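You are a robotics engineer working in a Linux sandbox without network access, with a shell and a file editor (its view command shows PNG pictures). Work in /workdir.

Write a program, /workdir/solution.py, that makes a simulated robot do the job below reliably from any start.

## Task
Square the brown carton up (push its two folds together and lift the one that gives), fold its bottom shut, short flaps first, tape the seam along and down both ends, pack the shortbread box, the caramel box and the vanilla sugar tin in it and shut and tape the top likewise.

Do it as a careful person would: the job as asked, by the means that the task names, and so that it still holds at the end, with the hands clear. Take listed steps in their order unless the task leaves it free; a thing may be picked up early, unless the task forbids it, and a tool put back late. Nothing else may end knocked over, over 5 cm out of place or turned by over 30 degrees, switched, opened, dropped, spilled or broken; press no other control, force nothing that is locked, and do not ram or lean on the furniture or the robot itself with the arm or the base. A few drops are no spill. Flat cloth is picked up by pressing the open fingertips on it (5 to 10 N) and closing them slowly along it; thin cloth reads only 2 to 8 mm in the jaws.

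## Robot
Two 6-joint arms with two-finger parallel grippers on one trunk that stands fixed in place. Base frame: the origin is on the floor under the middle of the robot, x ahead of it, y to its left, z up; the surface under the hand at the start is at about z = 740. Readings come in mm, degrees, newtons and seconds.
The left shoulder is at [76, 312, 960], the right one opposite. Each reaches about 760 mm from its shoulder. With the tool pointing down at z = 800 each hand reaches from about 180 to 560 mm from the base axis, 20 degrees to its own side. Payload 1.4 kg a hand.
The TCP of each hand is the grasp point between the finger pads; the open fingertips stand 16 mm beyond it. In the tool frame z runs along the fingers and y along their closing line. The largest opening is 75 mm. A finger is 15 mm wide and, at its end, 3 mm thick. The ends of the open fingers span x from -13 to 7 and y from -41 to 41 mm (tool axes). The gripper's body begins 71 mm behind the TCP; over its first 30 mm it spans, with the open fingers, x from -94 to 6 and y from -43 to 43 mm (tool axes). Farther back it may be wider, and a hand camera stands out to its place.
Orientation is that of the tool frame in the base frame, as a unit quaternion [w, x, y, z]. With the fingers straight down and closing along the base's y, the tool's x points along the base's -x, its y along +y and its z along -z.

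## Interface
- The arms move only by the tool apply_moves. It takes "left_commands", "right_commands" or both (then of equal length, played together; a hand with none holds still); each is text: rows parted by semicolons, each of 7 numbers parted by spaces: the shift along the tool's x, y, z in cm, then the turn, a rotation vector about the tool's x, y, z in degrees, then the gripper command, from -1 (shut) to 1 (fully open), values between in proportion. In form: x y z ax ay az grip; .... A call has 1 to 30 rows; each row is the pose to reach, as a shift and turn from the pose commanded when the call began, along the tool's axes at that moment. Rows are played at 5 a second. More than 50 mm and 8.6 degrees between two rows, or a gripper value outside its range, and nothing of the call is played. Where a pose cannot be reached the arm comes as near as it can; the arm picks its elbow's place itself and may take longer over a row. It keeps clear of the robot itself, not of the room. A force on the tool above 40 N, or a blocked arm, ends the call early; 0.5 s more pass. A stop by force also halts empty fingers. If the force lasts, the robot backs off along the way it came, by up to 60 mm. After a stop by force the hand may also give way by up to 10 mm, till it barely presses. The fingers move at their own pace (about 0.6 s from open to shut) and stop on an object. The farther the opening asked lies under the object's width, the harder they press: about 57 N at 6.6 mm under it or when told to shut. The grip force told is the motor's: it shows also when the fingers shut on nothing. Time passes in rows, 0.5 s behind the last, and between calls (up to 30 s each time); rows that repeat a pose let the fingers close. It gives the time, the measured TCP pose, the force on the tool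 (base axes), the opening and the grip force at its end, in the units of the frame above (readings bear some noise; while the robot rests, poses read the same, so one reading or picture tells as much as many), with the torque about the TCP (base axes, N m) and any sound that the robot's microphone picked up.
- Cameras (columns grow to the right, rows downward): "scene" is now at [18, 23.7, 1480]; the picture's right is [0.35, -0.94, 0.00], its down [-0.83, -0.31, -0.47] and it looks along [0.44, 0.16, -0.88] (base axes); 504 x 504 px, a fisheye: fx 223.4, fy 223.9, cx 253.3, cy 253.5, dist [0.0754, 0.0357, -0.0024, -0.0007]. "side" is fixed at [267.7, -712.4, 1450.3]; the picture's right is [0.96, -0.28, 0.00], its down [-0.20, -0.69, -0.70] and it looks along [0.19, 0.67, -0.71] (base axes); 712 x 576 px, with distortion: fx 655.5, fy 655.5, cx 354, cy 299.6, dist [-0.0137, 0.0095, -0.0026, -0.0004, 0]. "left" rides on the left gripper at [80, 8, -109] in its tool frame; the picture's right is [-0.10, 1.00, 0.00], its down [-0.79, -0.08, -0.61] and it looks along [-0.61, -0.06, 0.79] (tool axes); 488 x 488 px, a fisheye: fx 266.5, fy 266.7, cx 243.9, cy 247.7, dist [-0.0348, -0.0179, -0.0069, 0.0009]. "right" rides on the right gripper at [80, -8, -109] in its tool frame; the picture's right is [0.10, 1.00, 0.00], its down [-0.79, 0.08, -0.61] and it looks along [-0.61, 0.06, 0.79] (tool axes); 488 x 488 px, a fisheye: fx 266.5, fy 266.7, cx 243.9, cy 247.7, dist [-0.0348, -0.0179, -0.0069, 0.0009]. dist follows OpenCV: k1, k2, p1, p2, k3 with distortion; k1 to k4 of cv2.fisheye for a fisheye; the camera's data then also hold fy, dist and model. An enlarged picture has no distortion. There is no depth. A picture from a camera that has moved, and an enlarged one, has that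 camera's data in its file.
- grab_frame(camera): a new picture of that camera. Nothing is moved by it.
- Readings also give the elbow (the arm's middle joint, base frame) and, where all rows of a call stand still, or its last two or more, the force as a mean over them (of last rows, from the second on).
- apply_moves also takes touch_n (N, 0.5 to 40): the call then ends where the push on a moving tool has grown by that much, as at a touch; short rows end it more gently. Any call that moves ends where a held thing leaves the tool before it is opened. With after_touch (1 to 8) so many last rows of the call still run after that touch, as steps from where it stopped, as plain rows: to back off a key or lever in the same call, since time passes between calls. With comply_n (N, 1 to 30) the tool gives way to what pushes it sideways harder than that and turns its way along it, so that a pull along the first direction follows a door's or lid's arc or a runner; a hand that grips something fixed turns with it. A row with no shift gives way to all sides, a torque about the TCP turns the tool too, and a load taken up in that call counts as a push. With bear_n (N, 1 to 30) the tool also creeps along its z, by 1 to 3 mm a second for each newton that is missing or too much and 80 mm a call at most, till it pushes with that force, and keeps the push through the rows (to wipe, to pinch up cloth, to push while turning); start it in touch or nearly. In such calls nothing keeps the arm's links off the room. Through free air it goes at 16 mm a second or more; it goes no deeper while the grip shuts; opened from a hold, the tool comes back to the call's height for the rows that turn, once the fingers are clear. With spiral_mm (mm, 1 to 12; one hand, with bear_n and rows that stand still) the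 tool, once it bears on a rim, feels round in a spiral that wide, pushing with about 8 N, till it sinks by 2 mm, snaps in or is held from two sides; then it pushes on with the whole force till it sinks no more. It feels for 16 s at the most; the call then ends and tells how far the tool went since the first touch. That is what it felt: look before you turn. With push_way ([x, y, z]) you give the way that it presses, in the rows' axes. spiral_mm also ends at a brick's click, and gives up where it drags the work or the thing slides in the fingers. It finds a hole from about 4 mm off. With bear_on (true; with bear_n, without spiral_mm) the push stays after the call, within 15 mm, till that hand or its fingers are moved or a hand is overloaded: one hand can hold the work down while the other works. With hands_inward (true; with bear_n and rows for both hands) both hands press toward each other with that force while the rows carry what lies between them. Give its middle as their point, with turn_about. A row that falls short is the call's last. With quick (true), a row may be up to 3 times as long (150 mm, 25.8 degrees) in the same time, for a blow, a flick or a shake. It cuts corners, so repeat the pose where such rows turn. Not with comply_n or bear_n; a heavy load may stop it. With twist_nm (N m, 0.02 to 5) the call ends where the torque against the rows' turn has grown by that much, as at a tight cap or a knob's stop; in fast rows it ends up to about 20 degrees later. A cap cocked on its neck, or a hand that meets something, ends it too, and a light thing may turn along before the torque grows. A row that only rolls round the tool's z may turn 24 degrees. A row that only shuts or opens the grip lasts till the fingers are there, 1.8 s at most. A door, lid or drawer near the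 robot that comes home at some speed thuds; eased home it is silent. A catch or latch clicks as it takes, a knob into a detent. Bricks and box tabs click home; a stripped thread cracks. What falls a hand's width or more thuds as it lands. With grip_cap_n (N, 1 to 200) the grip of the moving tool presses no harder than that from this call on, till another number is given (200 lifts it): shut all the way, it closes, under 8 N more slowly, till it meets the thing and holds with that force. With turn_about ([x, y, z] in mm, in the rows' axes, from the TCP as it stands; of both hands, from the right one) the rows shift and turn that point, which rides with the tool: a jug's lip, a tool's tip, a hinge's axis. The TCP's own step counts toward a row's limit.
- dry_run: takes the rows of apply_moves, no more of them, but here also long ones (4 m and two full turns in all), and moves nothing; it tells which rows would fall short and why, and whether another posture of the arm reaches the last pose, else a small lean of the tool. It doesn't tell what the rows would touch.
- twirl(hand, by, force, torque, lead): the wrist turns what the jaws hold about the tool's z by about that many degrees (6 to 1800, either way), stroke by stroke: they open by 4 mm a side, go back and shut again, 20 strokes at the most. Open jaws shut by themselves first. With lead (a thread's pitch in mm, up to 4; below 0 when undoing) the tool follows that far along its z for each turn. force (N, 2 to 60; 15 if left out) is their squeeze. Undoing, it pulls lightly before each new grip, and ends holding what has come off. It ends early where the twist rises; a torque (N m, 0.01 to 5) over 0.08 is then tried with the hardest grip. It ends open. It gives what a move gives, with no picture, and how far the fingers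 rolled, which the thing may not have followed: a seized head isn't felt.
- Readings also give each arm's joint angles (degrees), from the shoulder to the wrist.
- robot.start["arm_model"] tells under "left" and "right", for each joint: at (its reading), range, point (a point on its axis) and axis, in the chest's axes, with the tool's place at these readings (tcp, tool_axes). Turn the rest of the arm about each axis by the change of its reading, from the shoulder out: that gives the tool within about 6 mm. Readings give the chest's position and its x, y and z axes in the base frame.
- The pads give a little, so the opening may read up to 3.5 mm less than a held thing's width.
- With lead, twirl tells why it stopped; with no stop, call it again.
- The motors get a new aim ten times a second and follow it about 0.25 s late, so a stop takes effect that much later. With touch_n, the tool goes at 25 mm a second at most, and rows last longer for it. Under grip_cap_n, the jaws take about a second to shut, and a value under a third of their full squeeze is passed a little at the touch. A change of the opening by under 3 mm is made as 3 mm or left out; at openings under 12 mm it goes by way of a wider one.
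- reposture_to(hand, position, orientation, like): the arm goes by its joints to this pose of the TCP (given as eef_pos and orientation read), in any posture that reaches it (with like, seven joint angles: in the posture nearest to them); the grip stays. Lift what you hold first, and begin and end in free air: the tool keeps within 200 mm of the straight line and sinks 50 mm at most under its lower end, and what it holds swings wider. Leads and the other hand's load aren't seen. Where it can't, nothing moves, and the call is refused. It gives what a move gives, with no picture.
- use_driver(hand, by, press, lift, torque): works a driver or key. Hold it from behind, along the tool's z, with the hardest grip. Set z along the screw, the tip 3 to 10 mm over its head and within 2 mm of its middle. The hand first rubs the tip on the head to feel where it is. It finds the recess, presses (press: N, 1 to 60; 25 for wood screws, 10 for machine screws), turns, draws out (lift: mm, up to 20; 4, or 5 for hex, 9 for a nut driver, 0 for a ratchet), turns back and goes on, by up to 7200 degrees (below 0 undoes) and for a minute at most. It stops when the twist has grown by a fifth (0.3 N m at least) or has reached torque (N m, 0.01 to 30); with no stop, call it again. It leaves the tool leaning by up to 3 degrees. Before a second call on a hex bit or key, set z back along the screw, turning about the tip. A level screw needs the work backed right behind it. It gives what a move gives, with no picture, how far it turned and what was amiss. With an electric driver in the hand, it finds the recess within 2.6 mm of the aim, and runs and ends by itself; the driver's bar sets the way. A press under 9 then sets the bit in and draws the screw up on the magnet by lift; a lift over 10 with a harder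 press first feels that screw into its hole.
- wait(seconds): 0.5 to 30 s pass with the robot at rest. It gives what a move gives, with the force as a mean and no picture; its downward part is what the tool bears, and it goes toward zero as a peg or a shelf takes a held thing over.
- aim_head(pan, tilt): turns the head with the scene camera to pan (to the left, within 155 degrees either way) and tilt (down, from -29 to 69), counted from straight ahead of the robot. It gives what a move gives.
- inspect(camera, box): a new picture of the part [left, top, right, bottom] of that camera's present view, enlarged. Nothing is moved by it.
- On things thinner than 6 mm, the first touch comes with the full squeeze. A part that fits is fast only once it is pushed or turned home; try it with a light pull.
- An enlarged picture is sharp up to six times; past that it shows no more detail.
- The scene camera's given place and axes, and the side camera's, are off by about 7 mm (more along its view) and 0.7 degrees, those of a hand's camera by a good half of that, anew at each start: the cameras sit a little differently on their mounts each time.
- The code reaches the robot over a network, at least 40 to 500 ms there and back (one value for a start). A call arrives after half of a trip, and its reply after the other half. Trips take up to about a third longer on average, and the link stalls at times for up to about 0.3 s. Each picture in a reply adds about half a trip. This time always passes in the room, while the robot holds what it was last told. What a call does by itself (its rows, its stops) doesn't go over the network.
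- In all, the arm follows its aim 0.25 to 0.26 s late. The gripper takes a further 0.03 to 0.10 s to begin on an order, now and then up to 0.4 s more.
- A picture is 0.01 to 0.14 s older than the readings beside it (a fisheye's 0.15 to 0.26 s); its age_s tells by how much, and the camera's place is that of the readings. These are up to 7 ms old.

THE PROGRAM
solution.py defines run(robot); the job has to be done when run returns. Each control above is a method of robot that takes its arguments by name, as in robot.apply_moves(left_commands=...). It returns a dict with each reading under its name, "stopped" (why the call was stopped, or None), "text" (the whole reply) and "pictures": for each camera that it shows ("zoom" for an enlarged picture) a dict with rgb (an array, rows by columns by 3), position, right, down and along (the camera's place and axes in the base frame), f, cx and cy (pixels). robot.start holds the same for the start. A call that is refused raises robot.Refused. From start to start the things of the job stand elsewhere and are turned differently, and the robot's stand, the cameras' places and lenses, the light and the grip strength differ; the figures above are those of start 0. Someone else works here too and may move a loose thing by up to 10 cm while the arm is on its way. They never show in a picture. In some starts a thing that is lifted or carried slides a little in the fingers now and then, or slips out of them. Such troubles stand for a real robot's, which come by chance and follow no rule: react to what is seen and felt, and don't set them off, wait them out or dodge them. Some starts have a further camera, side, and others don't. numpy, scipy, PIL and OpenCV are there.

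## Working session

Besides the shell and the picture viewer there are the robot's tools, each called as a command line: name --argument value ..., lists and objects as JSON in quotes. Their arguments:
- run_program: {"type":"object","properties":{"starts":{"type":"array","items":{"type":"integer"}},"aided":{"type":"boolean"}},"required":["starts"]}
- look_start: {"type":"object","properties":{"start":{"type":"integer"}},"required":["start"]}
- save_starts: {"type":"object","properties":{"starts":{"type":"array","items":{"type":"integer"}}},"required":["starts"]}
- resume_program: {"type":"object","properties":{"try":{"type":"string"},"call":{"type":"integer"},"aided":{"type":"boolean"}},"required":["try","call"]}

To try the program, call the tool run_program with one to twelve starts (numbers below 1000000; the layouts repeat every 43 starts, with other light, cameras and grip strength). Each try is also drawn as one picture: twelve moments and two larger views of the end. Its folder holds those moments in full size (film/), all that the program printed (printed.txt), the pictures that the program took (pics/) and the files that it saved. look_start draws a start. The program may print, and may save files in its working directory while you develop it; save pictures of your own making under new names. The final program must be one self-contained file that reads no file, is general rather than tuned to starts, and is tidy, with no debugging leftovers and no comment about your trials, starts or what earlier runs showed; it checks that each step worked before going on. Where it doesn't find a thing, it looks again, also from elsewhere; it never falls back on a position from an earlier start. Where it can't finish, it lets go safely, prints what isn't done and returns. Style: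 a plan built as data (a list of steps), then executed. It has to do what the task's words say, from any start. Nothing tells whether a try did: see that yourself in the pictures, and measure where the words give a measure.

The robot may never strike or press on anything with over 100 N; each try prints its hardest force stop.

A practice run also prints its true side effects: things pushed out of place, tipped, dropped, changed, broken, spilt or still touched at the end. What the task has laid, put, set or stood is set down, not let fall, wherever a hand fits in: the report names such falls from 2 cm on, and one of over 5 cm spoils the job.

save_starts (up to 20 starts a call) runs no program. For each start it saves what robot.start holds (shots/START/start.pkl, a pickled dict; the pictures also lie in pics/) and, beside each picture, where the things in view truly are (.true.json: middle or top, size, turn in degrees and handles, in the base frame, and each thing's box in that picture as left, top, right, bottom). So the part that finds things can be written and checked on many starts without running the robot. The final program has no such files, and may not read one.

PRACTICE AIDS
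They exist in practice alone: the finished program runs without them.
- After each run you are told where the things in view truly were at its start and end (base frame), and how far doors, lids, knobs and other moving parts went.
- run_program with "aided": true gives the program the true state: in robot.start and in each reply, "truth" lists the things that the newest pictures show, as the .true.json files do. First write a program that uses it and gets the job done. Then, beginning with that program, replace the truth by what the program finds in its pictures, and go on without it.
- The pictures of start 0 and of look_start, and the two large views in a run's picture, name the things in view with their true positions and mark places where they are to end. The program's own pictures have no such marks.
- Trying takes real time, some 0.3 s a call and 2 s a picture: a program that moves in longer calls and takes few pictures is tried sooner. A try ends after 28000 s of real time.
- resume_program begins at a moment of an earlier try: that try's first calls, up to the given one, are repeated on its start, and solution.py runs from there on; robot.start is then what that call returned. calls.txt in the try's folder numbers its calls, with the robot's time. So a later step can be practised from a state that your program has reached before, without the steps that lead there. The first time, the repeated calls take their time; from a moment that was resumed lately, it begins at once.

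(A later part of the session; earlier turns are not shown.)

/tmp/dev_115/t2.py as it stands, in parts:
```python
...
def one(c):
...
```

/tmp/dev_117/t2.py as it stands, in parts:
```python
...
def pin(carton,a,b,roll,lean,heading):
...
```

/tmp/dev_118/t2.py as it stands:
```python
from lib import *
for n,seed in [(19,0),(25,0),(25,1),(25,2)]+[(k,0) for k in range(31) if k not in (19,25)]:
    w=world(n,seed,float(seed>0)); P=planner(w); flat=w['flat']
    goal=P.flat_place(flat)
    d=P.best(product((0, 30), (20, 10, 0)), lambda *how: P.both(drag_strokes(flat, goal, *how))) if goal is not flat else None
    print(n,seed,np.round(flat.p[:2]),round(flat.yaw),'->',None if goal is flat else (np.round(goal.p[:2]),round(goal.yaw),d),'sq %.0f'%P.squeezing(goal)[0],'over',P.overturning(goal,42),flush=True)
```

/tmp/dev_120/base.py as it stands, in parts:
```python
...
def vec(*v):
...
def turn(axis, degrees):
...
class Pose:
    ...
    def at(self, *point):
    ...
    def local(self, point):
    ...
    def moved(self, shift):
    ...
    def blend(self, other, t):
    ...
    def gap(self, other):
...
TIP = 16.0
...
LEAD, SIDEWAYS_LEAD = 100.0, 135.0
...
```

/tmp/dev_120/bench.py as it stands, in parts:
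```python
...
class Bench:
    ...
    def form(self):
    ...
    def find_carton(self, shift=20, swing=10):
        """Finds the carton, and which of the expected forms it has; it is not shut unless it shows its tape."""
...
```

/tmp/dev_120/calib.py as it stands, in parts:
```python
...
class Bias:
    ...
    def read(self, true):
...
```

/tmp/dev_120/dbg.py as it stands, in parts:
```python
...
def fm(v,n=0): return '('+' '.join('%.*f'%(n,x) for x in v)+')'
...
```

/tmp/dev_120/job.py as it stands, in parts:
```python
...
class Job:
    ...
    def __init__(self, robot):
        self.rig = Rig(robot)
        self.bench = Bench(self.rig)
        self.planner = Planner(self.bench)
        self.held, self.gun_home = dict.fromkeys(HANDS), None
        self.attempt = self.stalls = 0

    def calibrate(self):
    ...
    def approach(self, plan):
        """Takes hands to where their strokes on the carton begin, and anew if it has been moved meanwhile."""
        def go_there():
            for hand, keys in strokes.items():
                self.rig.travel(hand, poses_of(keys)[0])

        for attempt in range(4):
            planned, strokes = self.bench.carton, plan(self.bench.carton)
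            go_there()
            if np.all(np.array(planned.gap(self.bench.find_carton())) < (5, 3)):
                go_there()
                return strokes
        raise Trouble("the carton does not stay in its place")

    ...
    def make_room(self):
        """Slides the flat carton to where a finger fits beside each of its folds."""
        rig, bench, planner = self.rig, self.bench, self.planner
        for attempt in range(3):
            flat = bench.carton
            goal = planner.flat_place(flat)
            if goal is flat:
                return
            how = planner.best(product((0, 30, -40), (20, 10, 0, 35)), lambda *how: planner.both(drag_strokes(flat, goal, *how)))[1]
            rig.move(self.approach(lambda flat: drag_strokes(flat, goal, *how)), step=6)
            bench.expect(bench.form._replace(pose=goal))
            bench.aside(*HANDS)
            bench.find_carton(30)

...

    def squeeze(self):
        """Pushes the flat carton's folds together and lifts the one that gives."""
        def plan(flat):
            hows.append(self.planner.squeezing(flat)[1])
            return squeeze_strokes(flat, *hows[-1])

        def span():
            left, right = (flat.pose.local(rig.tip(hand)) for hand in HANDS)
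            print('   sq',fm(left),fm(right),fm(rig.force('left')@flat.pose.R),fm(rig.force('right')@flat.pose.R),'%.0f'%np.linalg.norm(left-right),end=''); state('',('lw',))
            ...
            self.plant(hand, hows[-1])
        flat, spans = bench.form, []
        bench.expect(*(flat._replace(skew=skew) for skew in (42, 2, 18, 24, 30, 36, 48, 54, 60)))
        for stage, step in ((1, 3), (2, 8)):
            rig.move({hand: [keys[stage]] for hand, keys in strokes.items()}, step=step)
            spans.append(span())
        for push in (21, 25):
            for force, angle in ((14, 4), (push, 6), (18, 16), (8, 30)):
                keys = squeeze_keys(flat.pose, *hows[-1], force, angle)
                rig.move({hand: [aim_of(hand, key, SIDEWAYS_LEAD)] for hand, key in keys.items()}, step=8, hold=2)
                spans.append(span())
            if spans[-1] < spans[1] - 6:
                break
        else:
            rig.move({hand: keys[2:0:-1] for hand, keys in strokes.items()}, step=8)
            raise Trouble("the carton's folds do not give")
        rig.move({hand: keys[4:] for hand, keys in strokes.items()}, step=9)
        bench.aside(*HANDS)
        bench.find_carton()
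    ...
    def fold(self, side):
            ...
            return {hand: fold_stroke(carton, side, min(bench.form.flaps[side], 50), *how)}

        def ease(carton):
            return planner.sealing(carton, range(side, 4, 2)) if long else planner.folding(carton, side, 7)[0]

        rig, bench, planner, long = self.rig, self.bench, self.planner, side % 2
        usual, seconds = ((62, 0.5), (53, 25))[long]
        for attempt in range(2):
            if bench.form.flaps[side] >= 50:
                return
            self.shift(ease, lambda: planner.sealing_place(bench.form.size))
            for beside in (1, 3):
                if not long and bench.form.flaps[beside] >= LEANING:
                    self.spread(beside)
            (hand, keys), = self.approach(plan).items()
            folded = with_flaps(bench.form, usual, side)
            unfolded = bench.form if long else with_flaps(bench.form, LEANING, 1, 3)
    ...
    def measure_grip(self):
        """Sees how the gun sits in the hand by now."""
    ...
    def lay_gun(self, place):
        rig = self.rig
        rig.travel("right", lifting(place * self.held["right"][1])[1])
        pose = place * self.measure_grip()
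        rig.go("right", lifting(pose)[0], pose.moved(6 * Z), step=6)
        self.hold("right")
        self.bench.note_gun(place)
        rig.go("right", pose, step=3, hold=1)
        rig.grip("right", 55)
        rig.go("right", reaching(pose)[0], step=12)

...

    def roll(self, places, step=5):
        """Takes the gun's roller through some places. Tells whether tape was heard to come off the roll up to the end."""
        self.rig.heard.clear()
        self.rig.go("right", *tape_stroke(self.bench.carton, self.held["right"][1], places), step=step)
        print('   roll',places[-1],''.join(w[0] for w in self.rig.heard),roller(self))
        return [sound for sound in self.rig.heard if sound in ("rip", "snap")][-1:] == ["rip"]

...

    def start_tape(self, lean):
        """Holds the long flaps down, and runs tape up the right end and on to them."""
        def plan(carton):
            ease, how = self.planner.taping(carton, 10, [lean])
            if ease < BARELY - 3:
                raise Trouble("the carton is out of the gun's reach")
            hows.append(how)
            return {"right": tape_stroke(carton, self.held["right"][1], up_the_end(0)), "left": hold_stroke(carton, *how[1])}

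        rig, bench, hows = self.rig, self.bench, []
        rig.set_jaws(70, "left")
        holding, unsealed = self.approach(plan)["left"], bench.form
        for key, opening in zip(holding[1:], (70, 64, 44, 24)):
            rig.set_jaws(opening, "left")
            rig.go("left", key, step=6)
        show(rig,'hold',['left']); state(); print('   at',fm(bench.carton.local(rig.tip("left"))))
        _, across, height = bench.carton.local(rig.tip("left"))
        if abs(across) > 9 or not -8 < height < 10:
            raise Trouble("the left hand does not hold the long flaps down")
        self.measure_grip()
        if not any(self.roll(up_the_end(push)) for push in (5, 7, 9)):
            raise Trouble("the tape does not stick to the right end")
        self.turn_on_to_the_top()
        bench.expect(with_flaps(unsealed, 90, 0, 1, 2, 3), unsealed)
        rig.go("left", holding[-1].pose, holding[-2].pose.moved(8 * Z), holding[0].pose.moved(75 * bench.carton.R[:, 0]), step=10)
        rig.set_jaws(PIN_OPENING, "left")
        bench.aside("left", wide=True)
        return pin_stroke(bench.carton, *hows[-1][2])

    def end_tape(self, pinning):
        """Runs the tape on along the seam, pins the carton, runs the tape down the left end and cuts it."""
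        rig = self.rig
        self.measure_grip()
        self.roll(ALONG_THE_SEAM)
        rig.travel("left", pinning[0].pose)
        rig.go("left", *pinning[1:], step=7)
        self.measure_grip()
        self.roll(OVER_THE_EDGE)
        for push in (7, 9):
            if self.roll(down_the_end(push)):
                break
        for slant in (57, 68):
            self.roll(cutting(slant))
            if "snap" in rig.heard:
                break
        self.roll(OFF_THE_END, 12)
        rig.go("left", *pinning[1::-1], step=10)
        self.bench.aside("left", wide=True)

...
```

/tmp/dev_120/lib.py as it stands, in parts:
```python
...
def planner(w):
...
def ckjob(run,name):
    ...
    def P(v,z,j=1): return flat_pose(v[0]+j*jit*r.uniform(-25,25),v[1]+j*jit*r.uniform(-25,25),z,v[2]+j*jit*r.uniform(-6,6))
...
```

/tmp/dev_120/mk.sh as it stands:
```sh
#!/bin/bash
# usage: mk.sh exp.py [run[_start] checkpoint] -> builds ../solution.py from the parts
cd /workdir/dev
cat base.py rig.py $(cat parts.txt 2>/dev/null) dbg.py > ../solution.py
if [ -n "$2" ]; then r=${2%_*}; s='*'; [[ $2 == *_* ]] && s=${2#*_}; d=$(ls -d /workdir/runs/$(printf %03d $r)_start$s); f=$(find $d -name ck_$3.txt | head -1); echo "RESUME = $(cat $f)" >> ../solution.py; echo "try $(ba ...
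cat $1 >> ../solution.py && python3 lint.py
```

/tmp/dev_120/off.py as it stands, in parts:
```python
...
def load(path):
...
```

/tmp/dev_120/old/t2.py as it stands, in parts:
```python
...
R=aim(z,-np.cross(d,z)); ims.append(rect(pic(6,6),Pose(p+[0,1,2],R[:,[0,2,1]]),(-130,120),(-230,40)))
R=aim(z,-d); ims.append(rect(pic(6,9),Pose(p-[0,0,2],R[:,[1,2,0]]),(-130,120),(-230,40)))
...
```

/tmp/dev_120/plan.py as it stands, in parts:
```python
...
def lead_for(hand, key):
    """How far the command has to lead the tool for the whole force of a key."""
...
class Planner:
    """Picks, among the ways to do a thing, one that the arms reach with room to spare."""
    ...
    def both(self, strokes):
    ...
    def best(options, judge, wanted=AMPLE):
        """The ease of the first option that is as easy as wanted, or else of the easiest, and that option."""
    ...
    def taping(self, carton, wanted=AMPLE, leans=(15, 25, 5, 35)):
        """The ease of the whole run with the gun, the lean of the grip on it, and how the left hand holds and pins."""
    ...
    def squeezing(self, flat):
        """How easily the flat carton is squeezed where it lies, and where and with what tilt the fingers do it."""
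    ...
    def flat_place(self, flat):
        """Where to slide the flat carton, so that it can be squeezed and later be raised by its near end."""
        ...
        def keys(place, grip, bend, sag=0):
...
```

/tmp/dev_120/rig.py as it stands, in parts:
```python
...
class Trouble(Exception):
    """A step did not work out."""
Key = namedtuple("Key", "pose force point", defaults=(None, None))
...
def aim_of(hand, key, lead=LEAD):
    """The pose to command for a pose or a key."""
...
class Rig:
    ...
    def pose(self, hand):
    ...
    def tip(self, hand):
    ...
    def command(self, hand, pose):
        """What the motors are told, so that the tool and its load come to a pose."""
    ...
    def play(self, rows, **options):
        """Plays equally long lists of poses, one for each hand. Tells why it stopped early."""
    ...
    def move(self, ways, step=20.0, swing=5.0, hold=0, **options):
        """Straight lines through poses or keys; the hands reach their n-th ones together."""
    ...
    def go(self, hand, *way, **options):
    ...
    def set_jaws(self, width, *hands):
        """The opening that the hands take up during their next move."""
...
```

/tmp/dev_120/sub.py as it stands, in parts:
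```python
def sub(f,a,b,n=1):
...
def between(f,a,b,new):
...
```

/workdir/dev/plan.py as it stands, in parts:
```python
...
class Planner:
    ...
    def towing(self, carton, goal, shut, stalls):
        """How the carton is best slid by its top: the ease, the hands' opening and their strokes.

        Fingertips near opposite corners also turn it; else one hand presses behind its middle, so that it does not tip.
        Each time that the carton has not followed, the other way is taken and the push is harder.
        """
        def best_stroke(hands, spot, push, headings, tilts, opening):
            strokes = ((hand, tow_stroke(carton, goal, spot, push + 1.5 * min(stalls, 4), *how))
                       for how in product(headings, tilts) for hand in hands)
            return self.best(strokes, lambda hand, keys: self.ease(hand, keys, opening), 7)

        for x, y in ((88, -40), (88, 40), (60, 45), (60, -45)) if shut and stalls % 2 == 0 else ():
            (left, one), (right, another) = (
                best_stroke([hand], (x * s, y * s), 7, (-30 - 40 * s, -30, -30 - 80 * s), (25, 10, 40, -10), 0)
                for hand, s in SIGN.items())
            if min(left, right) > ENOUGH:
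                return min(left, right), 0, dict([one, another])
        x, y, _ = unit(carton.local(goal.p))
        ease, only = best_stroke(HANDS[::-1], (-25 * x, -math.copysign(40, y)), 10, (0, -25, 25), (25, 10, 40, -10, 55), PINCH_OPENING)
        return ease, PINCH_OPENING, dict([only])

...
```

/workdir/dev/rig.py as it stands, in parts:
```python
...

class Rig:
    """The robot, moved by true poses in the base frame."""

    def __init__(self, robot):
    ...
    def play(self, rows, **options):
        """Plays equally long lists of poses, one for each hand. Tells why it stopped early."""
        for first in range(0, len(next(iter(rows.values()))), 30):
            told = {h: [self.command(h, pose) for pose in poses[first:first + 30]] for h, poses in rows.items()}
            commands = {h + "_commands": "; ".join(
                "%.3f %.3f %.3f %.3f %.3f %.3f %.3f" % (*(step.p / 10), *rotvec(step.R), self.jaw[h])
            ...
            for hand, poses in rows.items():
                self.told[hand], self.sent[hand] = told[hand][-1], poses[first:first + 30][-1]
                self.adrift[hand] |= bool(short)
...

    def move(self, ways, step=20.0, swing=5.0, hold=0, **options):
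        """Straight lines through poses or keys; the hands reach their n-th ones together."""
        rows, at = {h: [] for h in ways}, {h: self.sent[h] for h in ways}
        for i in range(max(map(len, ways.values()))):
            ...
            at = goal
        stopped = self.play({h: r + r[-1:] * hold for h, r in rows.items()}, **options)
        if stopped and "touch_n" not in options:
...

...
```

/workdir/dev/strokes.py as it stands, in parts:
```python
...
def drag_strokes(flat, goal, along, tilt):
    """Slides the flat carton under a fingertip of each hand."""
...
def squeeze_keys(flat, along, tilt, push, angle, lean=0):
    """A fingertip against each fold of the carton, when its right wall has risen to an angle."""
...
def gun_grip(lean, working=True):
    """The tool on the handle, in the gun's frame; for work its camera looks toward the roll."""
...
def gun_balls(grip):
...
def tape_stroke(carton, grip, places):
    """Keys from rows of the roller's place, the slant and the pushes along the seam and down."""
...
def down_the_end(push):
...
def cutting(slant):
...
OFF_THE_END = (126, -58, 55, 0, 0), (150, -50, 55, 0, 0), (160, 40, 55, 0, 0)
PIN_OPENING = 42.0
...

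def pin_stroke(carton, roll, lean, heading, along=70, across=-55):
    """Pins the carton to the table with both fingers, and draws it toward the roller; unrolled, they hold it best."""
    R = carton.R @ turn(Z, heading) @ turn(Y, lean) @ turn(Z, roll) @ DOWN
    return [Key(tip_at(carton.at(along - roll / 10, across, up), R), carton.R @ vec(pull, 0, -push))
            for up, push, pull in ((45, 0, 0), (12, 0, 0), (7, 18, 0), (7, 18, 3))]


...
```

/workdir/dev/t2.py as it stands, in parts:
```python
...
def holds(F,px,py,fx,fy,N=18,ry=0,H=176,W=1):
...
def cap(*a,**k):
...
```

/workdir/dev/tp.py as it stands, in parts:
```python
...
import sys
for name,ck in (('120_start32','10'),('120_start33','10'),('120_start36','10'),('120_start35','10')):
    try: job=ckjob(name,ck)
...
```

```bash
cd /workdir/dev; cat > t31.py <<'EOF'
from lib import *
job=ckjob('120_start31','2'); P=Planner(job.bench); flat=job.bench.carton
goal=P.flat_place(flat); print(flat.p,flat.yaw,goal.p,goal.yaw, goal is flat, P.squeezing(flat), P.squeezing(goal))
for tilt in (20,35,45,55):
    print(tilt,[ (along,[round(P.ease(h,k)) for h,k in drag_strokes(flat,goal,along,tilt).items()]) for along in (0,-40,-70,-90)])
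EOF
timeout 60 python3 t31.py
```

```text
[ 554.1 -212.9  740. ] 11.668834297621943 [ 494.1 -242.9  740. ] 11.668834297621943 False (-50.0, (0, 8)) (12.560152890656092, (-25, 14))
20 [(0, [-50, -50]), (-40, [-50, 15]), (-70, [-50, 15]), (-90, [-50, 15])]
35 [(0, [-50, 15]), (-40, [-50, 15]), (-70, [11, 15]), (-90, [15, 15])]
45 [(0, [2, 10]), (-40, [10, 10]), (-70, [10, 10]), (-90, [10, 10])]
55 [(0, [-8, -8]), (-40, [-8, -8]), (-70, [-8, -8]), (-90, [-8, -8])]
```

```bash
cd /workdir/dev; ls -t *.py | head -12; grep -l linprog *.py; cat $(grep -l linprog *.py | head -1); grep -n "def pressing" -A16 base.py; for s in 32 33 35 36 37 39 41 42 34; do echo == $s; grep -n "roll (123, -58, 38" ../runs/120_start$s/printed.txt | cut -c1-150; done
```

```text
t31.py
tp.py
strokes.py
ed.py
t2.py
t3.py
e.py
mkfinal.py
bench.py
job.py
base.py
dbg.py
t2.py
from lib import *
from scipy.optimize import linprog
C=np.array([(112,76),(112,-76),(-112,76),(-112,-76)],float); A=np.radians(np.arange(0,360,20)); D=np.c_[np.cos(A),np.sin(A)]
def holds(F,px,py,fx,fy,N=18,ry=0,H=176,W=1):
    m=np.array([N+W, N*px+fx*H-F*(H-35), N*py+fy*H]); act=np.ones(4,bool)
    for _ in range(3):
        M=np.c_[np.ones(4),C][act].T; n=np.zeros(4); n[act]=np.linalg.pinv(M)@m
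        if n.min()>=-1e-9: break
        act[n.argmin()]=False
    if act.sum()<3: return False
    G=np.array([[d[0],d[1],c[0]*d[1]-c[1]*d[0]] for c in C for d in D]).T
    return linprog(np.zeros(G.shape[1]),A_ub=np.kron(np.eye(4),np.ones(len(D))),b_ub=0.22*n,A_eq=G,b_eq=-np.array([fx-F,fy,px*fy-py*fx+ry*F])).status==0
def cap(*a,**k):
    ok=[F for F in np.arange(0,10,0.4) if holds(F,*a,**k)]; return '%.1f-%.1f'%(min(ok),max(ok)) if ok else '---'
for px,py in((70,-55),(40,-55),(10,-55),(70,-42),(40,-42),(10,-42),(-20,-42),(40,-30)):
    print(px,py,[(fx,fy,cap(px,py,fx,fy)) for fx,fy in((0,0),(3,0),(3,2),(2,2),(4,1),(6,0),(6,2))],'ry15',cap(px,py,3,0,ry=15))
180:def pressing(hand, pose, force, point, lead=LEAD):
181-    """The command under which the soft arm rests at a pose while a point of it exerts a force.
182-
183-    The command leads the tool by a limited way only, or the arm would count as blocked.
184-    """
185-    q = joints_for(hand, pose)
186-    give = np.degrees(torques(hand, q, force, point) / STIFFNESS)
187-    return tool_at(hand, q + give * lead / max(lead, pose.gap(tool_at(hand, q + give))[0]))
188-
189-
190-def margin(hand, pose):
191-    """Degrees left to the nearest joint limit, or millimetres to the arm's full stretch; below zero a pose is out of reach."""
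192-    q = joints_for(hand, pose)
193-    return min(np.min(q - JOINT_RANGE[:, 0]), np.min(JOINT_RANGE[:, 1] - q), 2 * UPPER_ARM * (1 - cos(q[2] / 2 - 7)) - 1)
194-
195-
196-# ---------------------------------------------------------------- room taken by the arms
== 32
145:   roll (123, -58, 38, -7, 1)  roller(106 16 -58) slant 35 F(5 1 -4)
146:   roll (123, -58, 38, -9, 1)  roller(95 25 -54) slant 33 F(6 1 -3)
182:   roll (123, -58, 38, -7, 1)  roller(100 24 -61) slant 35 F(5 -0 -4)
183:   roll (123, -58, 38, -9, 1)  roller(90 33 -61) slant 33 F(6 -1 -4)
222:   roll (123, -58, 38, -7, 1)  roller(87 28 -47) slant 31 F(6 2 -3)
223:   roll (123, -58, 38, -9, 1)  roller(81 32 -44) slant 30 F(7 3 -2)
267:   roll (123, -58, 38, -7, 1)  roller(83 32 -48) slant 31 F(4 0 -3)
269:   roll (123, -58, 38, -9, 1) s roller(78 37 -44) slant 30 F(6 3 -2)
311:   roll (123, -58, 38, -7, 1)  roller(85 30 -49) slant 31 F(4 2 -3)
312:   roll (123, -58, 38, -9, 1)  roller(81 34 -44) slant 30 F(8 2 -2)
356:   roll (123, -58, 38, -7, 1)  roller(82 32 -47) slant 31 F(5 2 -3)
357:   roll (123, -58, 38, -9, 1)  roller(77 37 -44) slant 29 F(5 2 -3)
399:   roll (123, -58, 38, -7, 1)  roller(90 30 -53) slant 32 F(5 -1 -3)
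400:   roll (123, -58, 38, -9, 1)  roller(84 33 -45) slant 31 F(7 2 -0)
== 33
265:   roll (123, -58, 38, -7, 1)  roller(89 28 -51) slant 32 F(4 1 -3)
266:   roll (123, -58, 38, -9, 1)  roller(84 33 -46) slant 30 F(7 3 -2)
309:   roll (123, -58, 38, -7, 1)  roller(87 28 -49) slant 31 F(4 1 -2)
310:   roll (123, -58, 38, -9, 1)  roller(81 34 -44) slant 30 F(7 3 -2)
352:   roll (123, -58, 38, -7, 1)  roller(82 32 -47) slant 31 F(4 2 -3)
353:   roll (123, -58, 38, -9, 1)  roller(75 39 -43) slant 29 F(6 2 -2)
395:   roll (123, -58, 38, -7, 1)  roller(89 27 -49) slant 32 F(6 2 -3)
396:   roll (123, -58, 38, -9, 1)  roller(84 32 -44) slant 30 F(7 2 -2)
442:   roll (123, -58, 38, -7, 1)  roller(85 31 -48) slant 31 F(4 0 -2)
444:   roll (123, -58, 38, -9, 1) s roller(79 36 -44) slant 29 F(6 3 -1)
486:   roll (123, -58, 38, -7, 1) r roller(106 16 -55) slant 35 F(6 0 -3)
665:   roll (123, -58, 38, -7, 1) rrsr roller(114 9 -60) slant 37 F(7 -0 -2)
== 35
145:   roll (123, -58, 38, -7, 1) rr roller(106 14 -55) slant 35 F(6 1 -3)
350:   roll (123, -58, 38, -7, 1) rrsr roller(115 5 -54) slant 36 F(6 -0 -3)
== 36
180:   roll (123, -58, 38, -7, 1)  roller(106 6 -49) slant 35 F(6 -0 -3)
181:   roll (123, -58, 38, -9, 1)  roller(81 19 -29) slant 29 F(7 2 -2)
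286:   roll (123, -58, 38, -7, 1)  roller(34 62 14) slant 18 F(2 -0 6)
288:   roll (123, -58, 38, -9, 1) s roller(23 77 15) slant 16 F(1 -0 4)
334:   roll (123, -58, 38, -7, 1) s roller(34 61 16) slant 18 F(1 1 2)
335:   roll (123, -58, 38, -9, 1)  roller(25 70 17) slant 16 F(1 -1 0)
377:   roll (123, -58, 38, -7, 1)  roller(35 62 14) slant 18 F(1 -1 6)
379:   roll (123, -58, 38, -9, 1) s roller(23 76 15) slant 16 F(2 -0 3)
== 37
141:   roll (123, -58, 38, -7, 1) rr roller(109 14 -59) slant 35 F(7 -1 -3)
305:   roll (123, -58, 38, -7, 1) rrsr roller(114 10 -56) slant 36 F(7 -0 -4)
== 39
153:   roll (123, -58, 38, -7, 1) rr roller(110 13 -58) slant 36 F(7 1 -2)
325:   roll (123, -58, 38, -7, 1) rrsr roller(113 11 -60) slant 36 F(6 -0 -3)
== 41
140:   roll (123, -58, 38, -7, 1) rr roller(103 16 -57) slant 35 F(6 0 -2)
310:   roll (123, -58, 38, -7, 1) rrsr roller(112 9 -55) slant 36 F(7 -0 -3)
== 42
142:   roll (123, -58, 38, -7, 1) rr roller(109 12 -57) slant 36 F(6 0 -3)
311:   roll (123, -58, 38, -7, 1) rrsr roller(114 6 -56) slant 36 F(6 0 -3)
== 34
149:   roll (123, -58, 38, -7, 1) rr roller(106 15 -59) slant 35 F(6 0 -2)
```

```bash
cd /workdir/dev; cat > t4.py <<'EOF'
exec(open('t2.py').read().split('for px,py in')[0])
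for px,py,N in((70,-55,18),(70,-47,18),(70,-47,22),(80,-45,22)):
    for ry in (0,12):
        print(px,py,N,'ry',ry,[(fx,fy,cap(px,py,fx,fy,N=N,ry=ry)) for fx,fy in((3,0),(3,1),(4,0),(4,1),(4,2),(5,1),(5,2))])
for name in ('120_start32','120_start33','120_start36','120_start35'):
    job=ckjob(name,'10'); P=Planner(job.bench); c=job.bench.carton
    ease,how=P.taping(c,10); st=pin_stroke(c,*how[2]); k=st[-1]
    grip=gun_grip(how[0]); last=down_the_end(7)+cutting(57)[1:]; both=("carton","gun")
    print(name,'%.1f'%ease,how,[(f,round(lead_for('left',Key(k.pose,c.R@vec(*f))))) for f in ((0,0,-18),(3,0,-18),(4,1,-18),(4,1,-22),(5,2,-22))], c.local(aim_of('left',k).at(0,0,TIP)).round())
    for spot in ((70,-55),(70,-47),(80,-47),(80,-42),(88,-42)):
        st=pin_stroke(c,*how[2],*spot)
        print('    ',spot,round(P.ease('left',st[:1]+st[-1:],PIN_OPENING,ignore=both)),round(P.ease('right',tape_stroke(c,grip,last),22,gun_balls(grip),st[-1],ignore=both)))
EOF
timeout 100 python3 t4.py
```

```text
70 -55 18 ry 0 [(3, 0, '0.0-5.2'), (3, 1, '0.0-5.6'), (4, 0, '0.0-4.8'), (4, 1, '0.4-6.4'), (4, 2, '0.8-6.0'), (5, 1, '1.6-6.0'), (5, 2, '2.0-6.4')]
70 -55 18 ry 12 [(3, 0, '0.0-4.0'), (3, 1, '0.0-5.2'), (4, 0, '0.0-3.6'), (4, 1, '0.4-5.2'), (4, 2, '0.8-5.2'), (5, 1, '1.6-4.8'), (5, 2, '2.0-5.6')]
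70 -47 18 ry 0 [(3, 0, '0.0-6.0'), (3, 1, '0.0-6.0'), (4, 0, '0.0-6.0'), (4, 1, '0.0-6.8'), (4, 2, '0.8-6.4'), (5, 1, '1.6-7.2'), (5, 2, '2.0-6.8')]
70 -47 18 ry 12 [(3, 0, '0.0-4.8'), (3, 1, '0.0-5.6'), (4, 0, '0.0-4.8'), (4, 1, '0.0-6.0'), (4, 2, '0.8-5.6'), (5, 1, '1.6-6.0'), (5, 2, '2.0-6.4')]
70 -47 22 ry 0 [(3, 0, '0.0-6.8'), (3, 1, '0.0-6.8'), (4, 0, '0.0-7.2'), (4, 1, '0.0-7.6'), (4, 2, '0.0-7.2'), (5, 1, '0.4-8.0'), (5, 2, '0.8-8.0')]
70 -47 22 ry 12 [(3, 0, '0.0-6.0'), (3, 1, '0.0-6.4'), (4, 0, '0.0-6.0'), (4, 1, '0.0-6.8'), (4, 2, '0.0-6.8'), (5, 1, '0.4-7.2'), (5, 2, '0.8-7.2')]
80 -45 22 ry 0 [(3, 0, '0.0-6.8'), (3, 1, '0.0-6.8'), (4, 0, '0.0-6.8'), (4, 1, '0.0-7.6'), (4, 2, '0.0-7.2'), (5, 1, '0.8-8.0'), (5, 2, '0.8-8.0')]
80 -45 22 ry 12 [(3, 0, '0.0-5.6'), (3, 1, '0.0-6.4'), (4, 0, '0.0-5.2'), (4, 1, '0.0-6.4'), (4, 2, '0.0-6.8'), (5, 1, '0.8-6.4'), (5, 2, '0.8-7.2')]
120_start32 10.9 (15, (50, 0), (0, 72, -62)) [((0, 0, -18), 130), ((3, 0, -18), 132), ((4, 1, -18), 132), ((4, 1, -22), 161), ((5, 2, -22), 161)] [ 92. -56. -95.]
     (70, -55) 11 14
     (70, -47) 15 12
     (80, -47) 15 11
     (80, -42) 15 9
     (88, -42) 15 7
120_start33 0.2 (25, (50, 0), (0, 72, -55)) [((0, 0, -18), 125), ((3, 0, -18), 127), ((4, 1, -18), 128), ((4, 1, -22), 155), ((5, 2, -22), 155)] [ 93. -55. -95.]
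     (70, -55) 15 0
     (70, -47) 13 -2
     (80, -47) 15 1
     (80, -42) 14 0
     (88, -42) 15 2
120_start36 5.6 (15, (50, 0), (0, 72, -55)) [((0, 0, -18), 124), ((3, 0, -18), 126), ((4, 1, -18), 126), ((4, 1, -22), 153), ((5, 2, -22), 154)] [ 93. -55. -95.]
     (70, -55) 10 6
     (70, -47) 8 4
     (80, -47) 9 7
     (80, -42) 8 6
     (88, -42) 9 6
120_start35 2.4 (5, (50, 0), (0, 72, -62)) [((0, 0, -18), 119), ((3, 0, -18), 122), ((4, 1, -18), 123), ((4, 1, -22), 149), ((5, 2, -22), 150)] [ 98. -53. -94.]
     (70, -55) 8 2
     (70, -47) 13 0
     (80, -47) 13 2
     (80, -42) 15 0
     (88, -42) 15 1
```

```bash
cd /workdir/dev; sed -n 128,150p ../runs/120_start32/printed.txt | cut -c1-220; echo; sed -n 470,490p ../runs/120_start33/printed.txt | cut -c1-220; echo;  sed -n 130,146p ../runs/120_start35/printed.txt | cut -c1-220; echo; sed -n 165,182p ../runs/120_start36/printed.txt | cut -c1-220
```

```text
  plan taping ('10', (15, (50, 0), (0, 60, -55)))
  see tape gun (443 -526 25) sc 0.78  
  see tape gun (448 -532 25) sc 0.68  
  plan taping ('10', (15, (50, 0), (0, 60, -55)))
  see carton (467 -175 130) sc 0.32 sk90  
hold    L(420 -115 917) F(1 -0 14) o24.7
 <> 
   at (76 -2 1)
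    grip 0.78 moved (2 0)
   roll (-123, -5, 105, 5, 0) rr roller(-123 3 -11) slant 106 F(-5 1 -5)
    grip 0.78 moved (0 0)
   roll (-98, 19, 80, 0, 1)  roller(-98 -0 18) slant 80 F(0 -0 -3)
   roll (-55, 16, 80, 1, 7) rr roller(-46 2 14) slant 82 F(-1 -1 3)
    grip 0.80 moved (0 0)
   roll (95, 16, 38, 1, 7) rrrrrrrr roller(96 1 14) slant 39 F(-1 0 2)
    grip 0.79 moved (0 0)
   roll (123, 6, 38, 0, 2)  roller(126 1 -3) slant 39 F(1 -1 -3)
   roll (123, -58, 38, -7, 1)  roller(106 16 -58) slant 35 F(5 1 -4)
   roll (123, -58, 38, -9, 1)  roller(95 25 -54) slant 33 F(6 1 -3)
   ! 259 heard: snap
   roll (123, -58, 57, -5, 0) s roller(101 8 -53) slant 53 F(5 1 -4)
   roll (160, 40, 55, 0, 0)  roller(157 -0 39) slant 55 F(-2 1 -6)
    grip 0.75 moved (1 1)

  see tape gun (413 -623 19) sc 0.59  
  see tape gun (414 -627 18) sc 0.70  
  plan taping ('11', (15, (50, 0), (0, 60, -62)))
  see carton (440 -151 131) sc 0.51 sk90  
hold    L(381 -82 919) F(-2 3 18) o25.1
 <> 
   at (91 -0 2)
    grip 0.80 moved (2 1)
   roll (-123, -5, 105, 5, 0) rr roller(-126 2 -10) slant 105 F(-5 -0 -4)
    grip 0.76 moved (0 1)
   roll (-98, 19, 80, 0, 1)  roller(-97 3 17) slant 81 F(-2 -0 -3)
   roll (-55, 16, 80, 1, 7) rrr roller(-47 2 14) slant 81 F(-2 -1 4)
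    grip 0.74 moved (0 0)
   roll (95, 16, 38, 1, 7) rrrrrrrr roller(99 0 13) slant 39 F(-0 0 3)
    grip 0.73 moved (0 0)
   roll (123, 6, 38, 0, 2)  roller(127 4 -6) slant 39 F(-1 0 -2)
   roll (123, -58, 38, -7, 1) r roller(106 16 -55) slant 35 F(6 0 -3)
   ! 847 heard: snap
   roll (123, -58, 57, -5, 0) s roller(110 5 -54) slant 54 F(6 -0 -3)
   roll (160, 40, 55, 0, 0)  roller(157 -1 40) slant 55 F(-1 1 -6)
    grip 0.78 moved (1 0)

  see tape gun (329 -523 10) sc 0.66  
  plan taping ('15', (15, (50, 0), (0, 60, -62)))
  see carton (440 -157 131) sc 0.38 sk90  
hold    L(387 -92 919) F(-1 1 16) o24.8
 <> 
   at (84 -2 2)
    grip 0.75 moved (1 1)
   roll (-123, -5, 105, 5, 0) rr roller(-123 2 -11) slant 106 F(-8 1 -5)
    grip 0.75 moved (1 1)
   roll (-98, 19, 80, 0, 1) r roller(-96 2 15) slant 81 F(-2 -1 -2)
   roll (-55, 16, 80, 1, 7) rr roller(-47 4 12) slant 82 F(-1 -1 5)
    grip 0.73 moved (0 1)
   roll (95, 16, 38, 1, 7) rrrrrrrr roller(96 1 13) slant 39 F(-1 0 2)
    grip 0.72 moved (1 1)
   roll (123, 6, 38, 0, 2)  roller(126 4 -3) slant 39 F(-1 0 -3)
   roll (123, -58, 38, -7, 1) rr roller(106 14 -55) slant 35 F(6 1 -3)
   ! 274 heard: snap

  see carton (416 -178 128) sc 0.41 sk90  
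hold    L(360 -110 915) F(-2 1 14) o24.8
 <> 
   at (88 2 -1)
    grip 0.65 moved (3 6)
   roll (-123, -5, 105, 5, 0)  roller(-118 -1 -8) slant 106 F(-1 1 -6)
   roll (-123, -5, 105, 7, 0) r roller(-105 -0 -2) slant 109 F(-5 1 -4)
    grip 0.62 moved (0 1)
   roll (-98, 19, 80, 0, 1) r roller(-99 0 17) slant 80 F(-2 -1 -2)
   roll (-55, 16, 80, 1, 7) rr roller(-46 4 14) slant 82 F(-1 1 2)
    grip 0.63 moved (0 1)
   ! 319 heard: snap, rip
   roll (95, 16, 38, 1, 7) sr roller(98 -2 14) slant 39 F(-2 1 2)
    grip 0.66 moved (0 1)
   roll (123, 6, 38, 0, 2)  roller(133 -4 -5) slant 40 F(-1 1 -5)
   roll (123, -58, 38, -7, 1)  roller(106 6 -49) slant 35 F(6 -0 -3)
   roll (123, -58, 38, -9, 1)  roller(81 19 -29) slant 29 F(7 2 -2)
   ! 328 heard: snap
```

```bash
cd /workdir/dev; cat > ed.py <<'EOF'
from sub import *
# the pin
sub('strokes.py','''def pin_stroke(carton, roll, lean, heading, along=70, across=-55):
    """Pins the carton to the table with both fingers, and draws it toward the roller; unrolled, they hold it best."""''',
'''def pin_stroke(carton, roll, lean, heading):
    """Pins the carton to the table with both fingers; unrolled, they hold it best."""''')
sub('strokes.py','''carton.at(along - roll / 10, across, up)''','''carton.at(76 - roll / 10, -47, up)''')
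sub('strokes.py','''(7, 18, 0), (7, 18, 3))]
''','''(7, 18, 0), (7, 18, 2))]


def bracing(carton, pin, places):
    """The pin's keys while the roller goes through some places: it draws against the roller's push, or the carton would turn."""
    return [Key(pin.pose, pin.force + max(0, -forward) * carton.R @ vec(0.48, 0.25, 0)) for _, _, _, forward, _ in places]
''')
sub('job.py','''    def roll(self, places, step=5):''','''    def roll(self, places, step=5, pin=None):''')
sub('job.py','''        self.rig.heard.clear()
        self.rig.go("right", *tape_stroke(self.bench.carton, self.held["right"][1], places), step=step)
''','''        ways = {"right": tape_stroke(self.bench.carton, self.held["right"][1], places)}
        if pin is not None:
            ways["left"] = bracing(self.bench.carton, pin, places)
        self.rig.heard.clear()
        self.rig.move(ways, step=step)
''')
between('job.py','''        for push in (7, 9):
            if self.roll(down_the_end(push)):''','''        rig.go("left", *pinning[1::-1], step=10)''','''        for push in (6, 8):
            if self.roll(down_the_end(push), pin=pinning[-1]):
                break
        for slant in (57, 68):
            self.roll(cutting(slant), pin=pinning[-1])
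            if "snap" in rig.heard:
                break
        self.roll(OFF_THE_END, 12, pinning[-1])
''')
# holding the flaps down
between('job.py','''        for key, opening in zip(holding[1:], (70, 64, 44, 24)):''','''        self.measure_grip()
        if not any(''','''        self.hold_flaps(holding)
''')
sub('job.py','''    def start_tape(self, lean):''','''    def hold_flaps(self, keys):
        """Presses the long flaps down with the left hand, and anew with a better aim if it comes down beside the seam."""
        def follow(stages):
            for key, opening in stages:
                rig.set_jaws(opening, "left")
                rig.go("left", Key(key.pose.moved(offset * carton.R[:, 1]), key.force), step=6)

        rig, carton, offset = self.rig, self.bench.carton, 0.0
        down = list(zip(keys[1:], (70, 64, 44, 24)))
        for attempt in range(3):
            follow(down)
            _, across, height = carton.local(rig.tip("left"))
            print('   at',fm(carton.local(rig.tip("left"))))
            if abs(across) < 9 and -8 < height < 10:
                return
            follow(down[-2::-1])
            offset -= np.clip(across, -9, 9)
        raise Trouble("the left hand does not hold the long flaps down")

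    def start_tape(self, lean):''')
sub('plan.py','if shut and stalls % 2 == 0 else ()','if shut == (stalls % 2 == 0) else ()')
sub('job.py','''self.bench.find_carton())) < (5, 3)):''','''self.bench.find_carton())) < (5 + 3 * attempt, 3 + attempt)):''')
sub('job.py','''            how = planner.best(product((0, 30, -40), (20, 10, 0, 35)), lambda *how: planner.both(drag_strokes(flat, goal, *how)))[1]
''','''            hows = product((0, 30, -40, -70, -90), (20, 10, 0, 35, 43))
            how = planner.best(hows, lambda *how: planner.both(drag_strokes(flat, goal, *how)), 10)[1]
''')
sub('job.py','if bench.form.flaps[side] >= 50:','if bench.form.flaps[side] >= 45:')
# squeeze
sub('job.py','''        self.attempt = self.stalls = 0
''','''        self.attempt = self.stalls = self.blocks = 0
''')
sub('job.py','''                keys = squeeze_keys(flat.pose, *hows[-1], force, angle)
                rig.move({hand: [aim_of(hand, key, SIDEWAYS_LEAD)] for hand, key in keys.items()}, step=8, hold=2)
''','''                self.press_together(squeeze_keys(flat.pose, *hows[-1], force, angle))
''')
sub('job.py','''    def squeeze(self):''','''    def press_together(self, keys):
        """Presses with both hands as hard as the arms allow: each time that one is stopped, the command leads it by less."""
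        lead = SIDEWAYS_LEAD - 12 * min(self.blocks, 3)
        try:
            self.rig.move({hand: [aim_of(hand, key, lead)] for hand, key in keys.items()}, step=8, hold=2)
        except Trouble:
            self.blocks += 1
            raise

    def squeeze(self):''')
# rows
sub('rig.py','''class Rig:''','''def subdivided(at, ways, step, swing):
    """Rows on straight lines from the hands' poses through equally many goals, at most a step and a swing apart."""
    rows = {h: [] for h in ways}
    for goal in (dict(zip(ways, poses)) for poses in zip(*ways.values())):
        n = max(1, math.ceil(np.max([np.divide(at[h].gap(goal[h]), (step, swing)) for h in ways]) - 1e-6))
        for h in ways:
            rows[h] += [at[h].blend(goal[h], (k + 1) / n) for k in range(n)]
        at = goal
    return rows


class Rig:''')
sub('rig.py','''        for first in range(0, len(next(iter(rows.values()))), 30):
            told = {h: [self.command(h, pose) for pose in poses[first:first + 30]] for h, poses in rows.items()}
''','''        aims = subdivided(self.told, {h: [self.command(h, pose) for pose in poses] for h, poses in rows.items()}, 49, 8.5)
        for first in range(0, len(next(iter(aims.values()))), 30):
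            told = {h: poses[first:first + 30] for h, poses in aims.items()}
''')
sub('rig.py','told[hand][-1], poses[first:first + 30][-1]','told[hand][-1], poses[-1]')
between('rig.py','''        rows, at = {h: [] for h in ways}, {h: self.sent[h] for h in ways}''','''        stopped = self.play({h: r + r[-1:]''','''        count = max(map(len, ways.values()))
        goals = {h: [aim_of(h, way[min(i, len(way) - 1)]) for i in range(count)] for h, way in ways.items()}
        rows = subdivided(self.sent, goals, step, swing)
''')
EOF
python3 ed.py; cat sub.py; ./mk.sh e.py; grep -n "def end_tape" -A22 job.py; grep -n "def start_tape" -A24 job.py; grep -n "def play" -A36 rig.py
cat > t5.py <<'EOF'
exec(open('t2.py').read().split('for px,py in')[0])
for F in (6,8):
  for ry in (0,8): print(F,ry,cap(76,-47,0.78*(2+0.48*F),0.78*0.25*F,N=14,ry=ry),'old',cap(70,-55,0.78*3,0,N=14,ry=ry))
print(holds(0,76,-47,1.56,0,N=14))
class Fk:
    class Refused(Exception): pass
    start=pickle.load(open('/workdir/shots/0/start.pkl','rb'))
    def apply_moves(s,**k): print({a:len(b.split(';')) for a,b in k.items()}, list(k.values())[0][:130]); return dict(text='',stopped=None)
r=Rig(Fk()); r.go('left',r.sent['left'].moved(-100*Z),r.sent['left'].moved(50*Y),step=6); r.play({'left':[r.sent['left'].moved(120*Z)]*2}); r.grip('left',20)
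r.move({'left':[r.sent['left'].moved(-20*Z)]*2,'right':[r.sent['right'].moved(-40*Z)]},hold=2)
EOF
timeout 40 python3 t5.py; grep -n "time" dbg.py e.py | head
```

```text
def sub(f,a,b,n=1):
    f='/workdir/dev/'+f; s=open(f).read(); assert s.count(a)>=1,(f,a); assert n==0 or s.count(a)==n,(f,a,s.count(a)); open(f,'w').write(s.replace(a,b))
def between(f,a,b,new):
    f='/workdir/dev/'+f; s=open(f).read(); assert s.count(a)==1,(a,s.count(a)); i=s.index(a); j=s.index(b,i+1); open(f,'w').write(s[:i]+new+s[j:])
built
503:    def end_tape(self, pinning):
504-        """Runs the tape on along the seam, pins the carton, runs the tape down the left end and cuts it."""
505-        rig = self.rig
506-        self.measure_grip()
507-        self.roll(ALONG_THE_SEAM)
508-        rig.travel("left", pinning[0].pose)
509-        rig.go("left", *pinning[1:], step=7)
510-        self.measure_grip()
511-        self.roll(OVER_THE_EDGE)
512-        for push in (6, 8):
513-            if self.roll(down_the_end(push), pin=pinning[-1]):
514-                break
515-        for slant in (57, 68):
516-            self.roll(cutting(slant), pin=pinning[-1])
517-            if "snap" in rig.heard:
518-                break
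519-        self.roll(OFF_THE_END, 12, pinning[-1])
520-        rig.go("left", *pinning[1::-1], step=10)
521-        self.bench.aside("left", wide=True)
522-
523-    def is_taped(self):
524-        """Whether the carton is seen shut, with the strip run out down its left end."""
525-        return is_shut(self.bench.form) and self.bench.shows_tape(SEAM) and self.bench.shows_tape(LEFT_END)
480:    def start_tape(self, lean):
481-        """Holds the long flaps down, and runs tape up the right end and on to them."""
482-        def plan(carton):
483-            ease, how = self.planner.taping(carton, 10, [lean])
484-            if ease < BARELY - 3:
485-                raise Trouble("the carton is out of the gun's reach")
486-            hows.append(how)
487-            return {"right": tape_stroke(carton, self.held["right"][1], up_the_end(0)), "left": hold_stroke(carton, *how[1])}
488-
489-        rig, bench, hows = self.rig, self.bench, []
490-        rig.set_jaws(70, "left")
491-        holding, unsealed = self.approach(plan)["left"], bench.form
492-        self.hold_flaps(holding)
493-        self.measure_grip()
494-        if not any(self.roll(up_the_end(push)) for push in (5, 7, 9)):
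495-            raise Trouble("the tape does not stick to the right end")
496-        self.turn_on_to_the_top()
497-        bench.expect(with_flaps(unsealed, 90, 0, 1, 2, 3), unsealed)
498-        rig.go("left", holding[-1].pose, holding[-2].pose.moved(8 * Z), holding[0].pose.moved(75 * bench.carton.R[:, 0]), step=10)
499-        rig.set_jaws(PIN_OPENING, "left")
500-        bench.aside("left", wide=True)
501-        return pin_stroke(bench.carton, *hows[-1][2])
502-
503-    def end_tape(self, pinning):
504-        """Runs the tape on along the seam, pins the carton, runs the tape down the left end and cuts it."""
130:    def play(self, rows, **options):
131-        """Plays equally long lists of poses, one for each hand. Tells why it stopped early."""
132-        aims = subdivided(self.told, {h: [self.command(h, pose) for pose in poses] for h, poses in rows.items()}, 49, 8.5)
133-        for first in range(0, len(next(iter(aims.values()))), 30):
134-            told = {h: poses[first:first + 30] for h, poses in aims.items()}
135-            commands = {h + "_commands": "; ".join(
136-                "%.3f %.3f %.3f %.3f %.3f %.3f %.3f" % (*(step.p / 10), *rotvec(step.R), self.jaw[h])
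137-                for step in (self.told[h].inv() * pose for pose in poses)) for h, poses in told.items()}
138-            reply = self.call("apply_moves", **commands, **options)
139-            stopped = reply["stopped"]
140-            short = [float(mm) for mm in re.findall(r"short by ([\d.]+) mm", reply["text"])]
141-            if max(short, default=0) > 15:
142-                stopped = stopped or "out of reach"
143-            for hand, poses in rows.items():
144-                self.told[hand], self.sent[hand] = told[hand][-1], poses[-1]
145-                self.adrift[hand] |= bool(short)
146-                if stopped:
147-                    self.halted(hand)
148-            if stopped:
149-                return stopped
150-        return None
151-
152-    def move(self, ways, step=20.0, swing=5.0, hold=0, **options):
153-        """Straight lines through poses or keys; the hands reach their n-th ones together."""
154-        count = max(map(len, ways.values()))
155-        goals = {h: [aim_of(h, way[min(i, len(way) - 1)]) for i in range(count)] for h, way in ways.items()}
156-        rows = subdivided(self.sent, goals, step, swing)
157-        stopped = self.play({h: r + r[-1:] * hold for h, r in rows.items()}, **options)
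158-        if stopped and "touch_n" not in options:
159-            raise Trouble("a move was stopped: %s" % stopped)
160-        return stopped
161-
162-    def go(self, hand, *way, **options):
163-        return self.move({hand: way}, **options)
164-
165-    def relax(self, hand):
166-        """Takes the force off a hand where it is: the joints' aims go back to where the joints have got to."""
6 0 1.2-5.6 old 0.0-4.0
6 8 1.2-5.2 old 0.0-3.6
8 0 2.4-5.6 old 0.0-4.0
8 8 2.8-5.2 old 0.0-3.6
True
{'left_commands': 30} 0.000 -0.007 0.588 -0.001 -0.001 -0.000 1.000; 0.000 -0.014 1.176 -0.002 -0.002 -0.000 1.000; 0.000 -0.020 1.764 -0.003 -0.004 -0.
{'left_commands': 6} 0.001 0.270 -0.523 -0.004 0.001 -0.000 1.000; 0.002 0.539 -1.047 -0.008 0.002 -0.000 1.000; 0.003 0.809 -1.571 -0.013 0.002 -0.000
{'left_commands': 5} -2.136 2.009 -3.248 -5.139 -5.567 -0.087 1.000; -4.271 4.017 -6.496 -10.278 -11.134 -0.174 1.000; -6.407 6.026 -9.744 -15.416 -16.
{'left_commands': 4} 0.000 0.000 0.000 0.000 0.000 0.000 -0.467; 0.000 0.000 0.000 0.000 0.000 0.000 -0.467; 0.000 0.000 0.000 0.000 0.000 0.000 -0.467
{'left_commands': 5, 'right_commands': 5} 0.147 -0.140 0.668 0.551 0.600 0.010 -0.467; 2.345 -2.168 0.874 5.299 5.746 0.090 -0.467; 2.345 -2.168 0.874 5.299 5.746 0.090 -0.
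dbg.py:114:    import time,traceback
dbg.py:118:            print('== %d %s [%d] call %d t %.0f cpu %.0f'%(number,what,job.attempt,CALLS[0],job.rig.now['clock'],time.process_time()))
e.py:4:    import time,traceback
e.py:7:        print('== %d %s [%d] call %d t %.0f cpu %.0f'%(number,what,job.attempt,CALLS[0],job.rig.now['clock'],time.process_time()))
```

```bash
cd /workdir/dev; (NP=2 timeout 50 python3 fake.py 0.0 1 3 5 2>&1 | tail -8); for s in 33 35 37 39 41 42; do tail -2 ../runs/120_start$s/printed.txt | cut -c1-150; tail -1 ../runs/120_start$s/calls.txt | cut -c1-80; done
```

```text
3 motion 1121 s; cpu 2:1 3:0 4:2 5:0 6:0 7:0 8:0 9:1 10:1 11:1 12:4s 13:4 14:1 15:1 16:1 17:0 18:1 19:0 20:0 21:1 22:0 23:1 24:0 25:0
5 motion 1100 s; cpu 2:1 3:0 4:2 5:0 6:0 7:0 8:0 9:2 10:2 11:2 12:4s 13:4 14:1 15:1 16:1 17:0 18:0 19:0 20:0 21:0 22:0 23:1 24:0 25:0
== 25 take the hands clear [0] call 1147 t 2967 cpu 177
The carton is packed and taped.
1147 2966.9 s inspect
== 25 take the hands clear [0] call 629 t 1733 cpu 124
The carton is packed and taped.
629 1732.9 s inspect
== 25 take the hands clear [0] call 555 t 1741 cpu 86
The carton is packed and taped.
555 1741.8 s inspect
== 25 take the hands clear [0] call 610 t 1602 cpu 89
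The carton is packed and taped.
610 1602.6 s inspect
== 25 take the hands clear [0] call 545 t 1429 cpu 80
The carton is packed and taped.
545 1428.7 s inspect
== 25 take the hands clear [0] call 558 t 1536 cpu 85
The carton is packed and taped.
558 1536.4 s inspect
```

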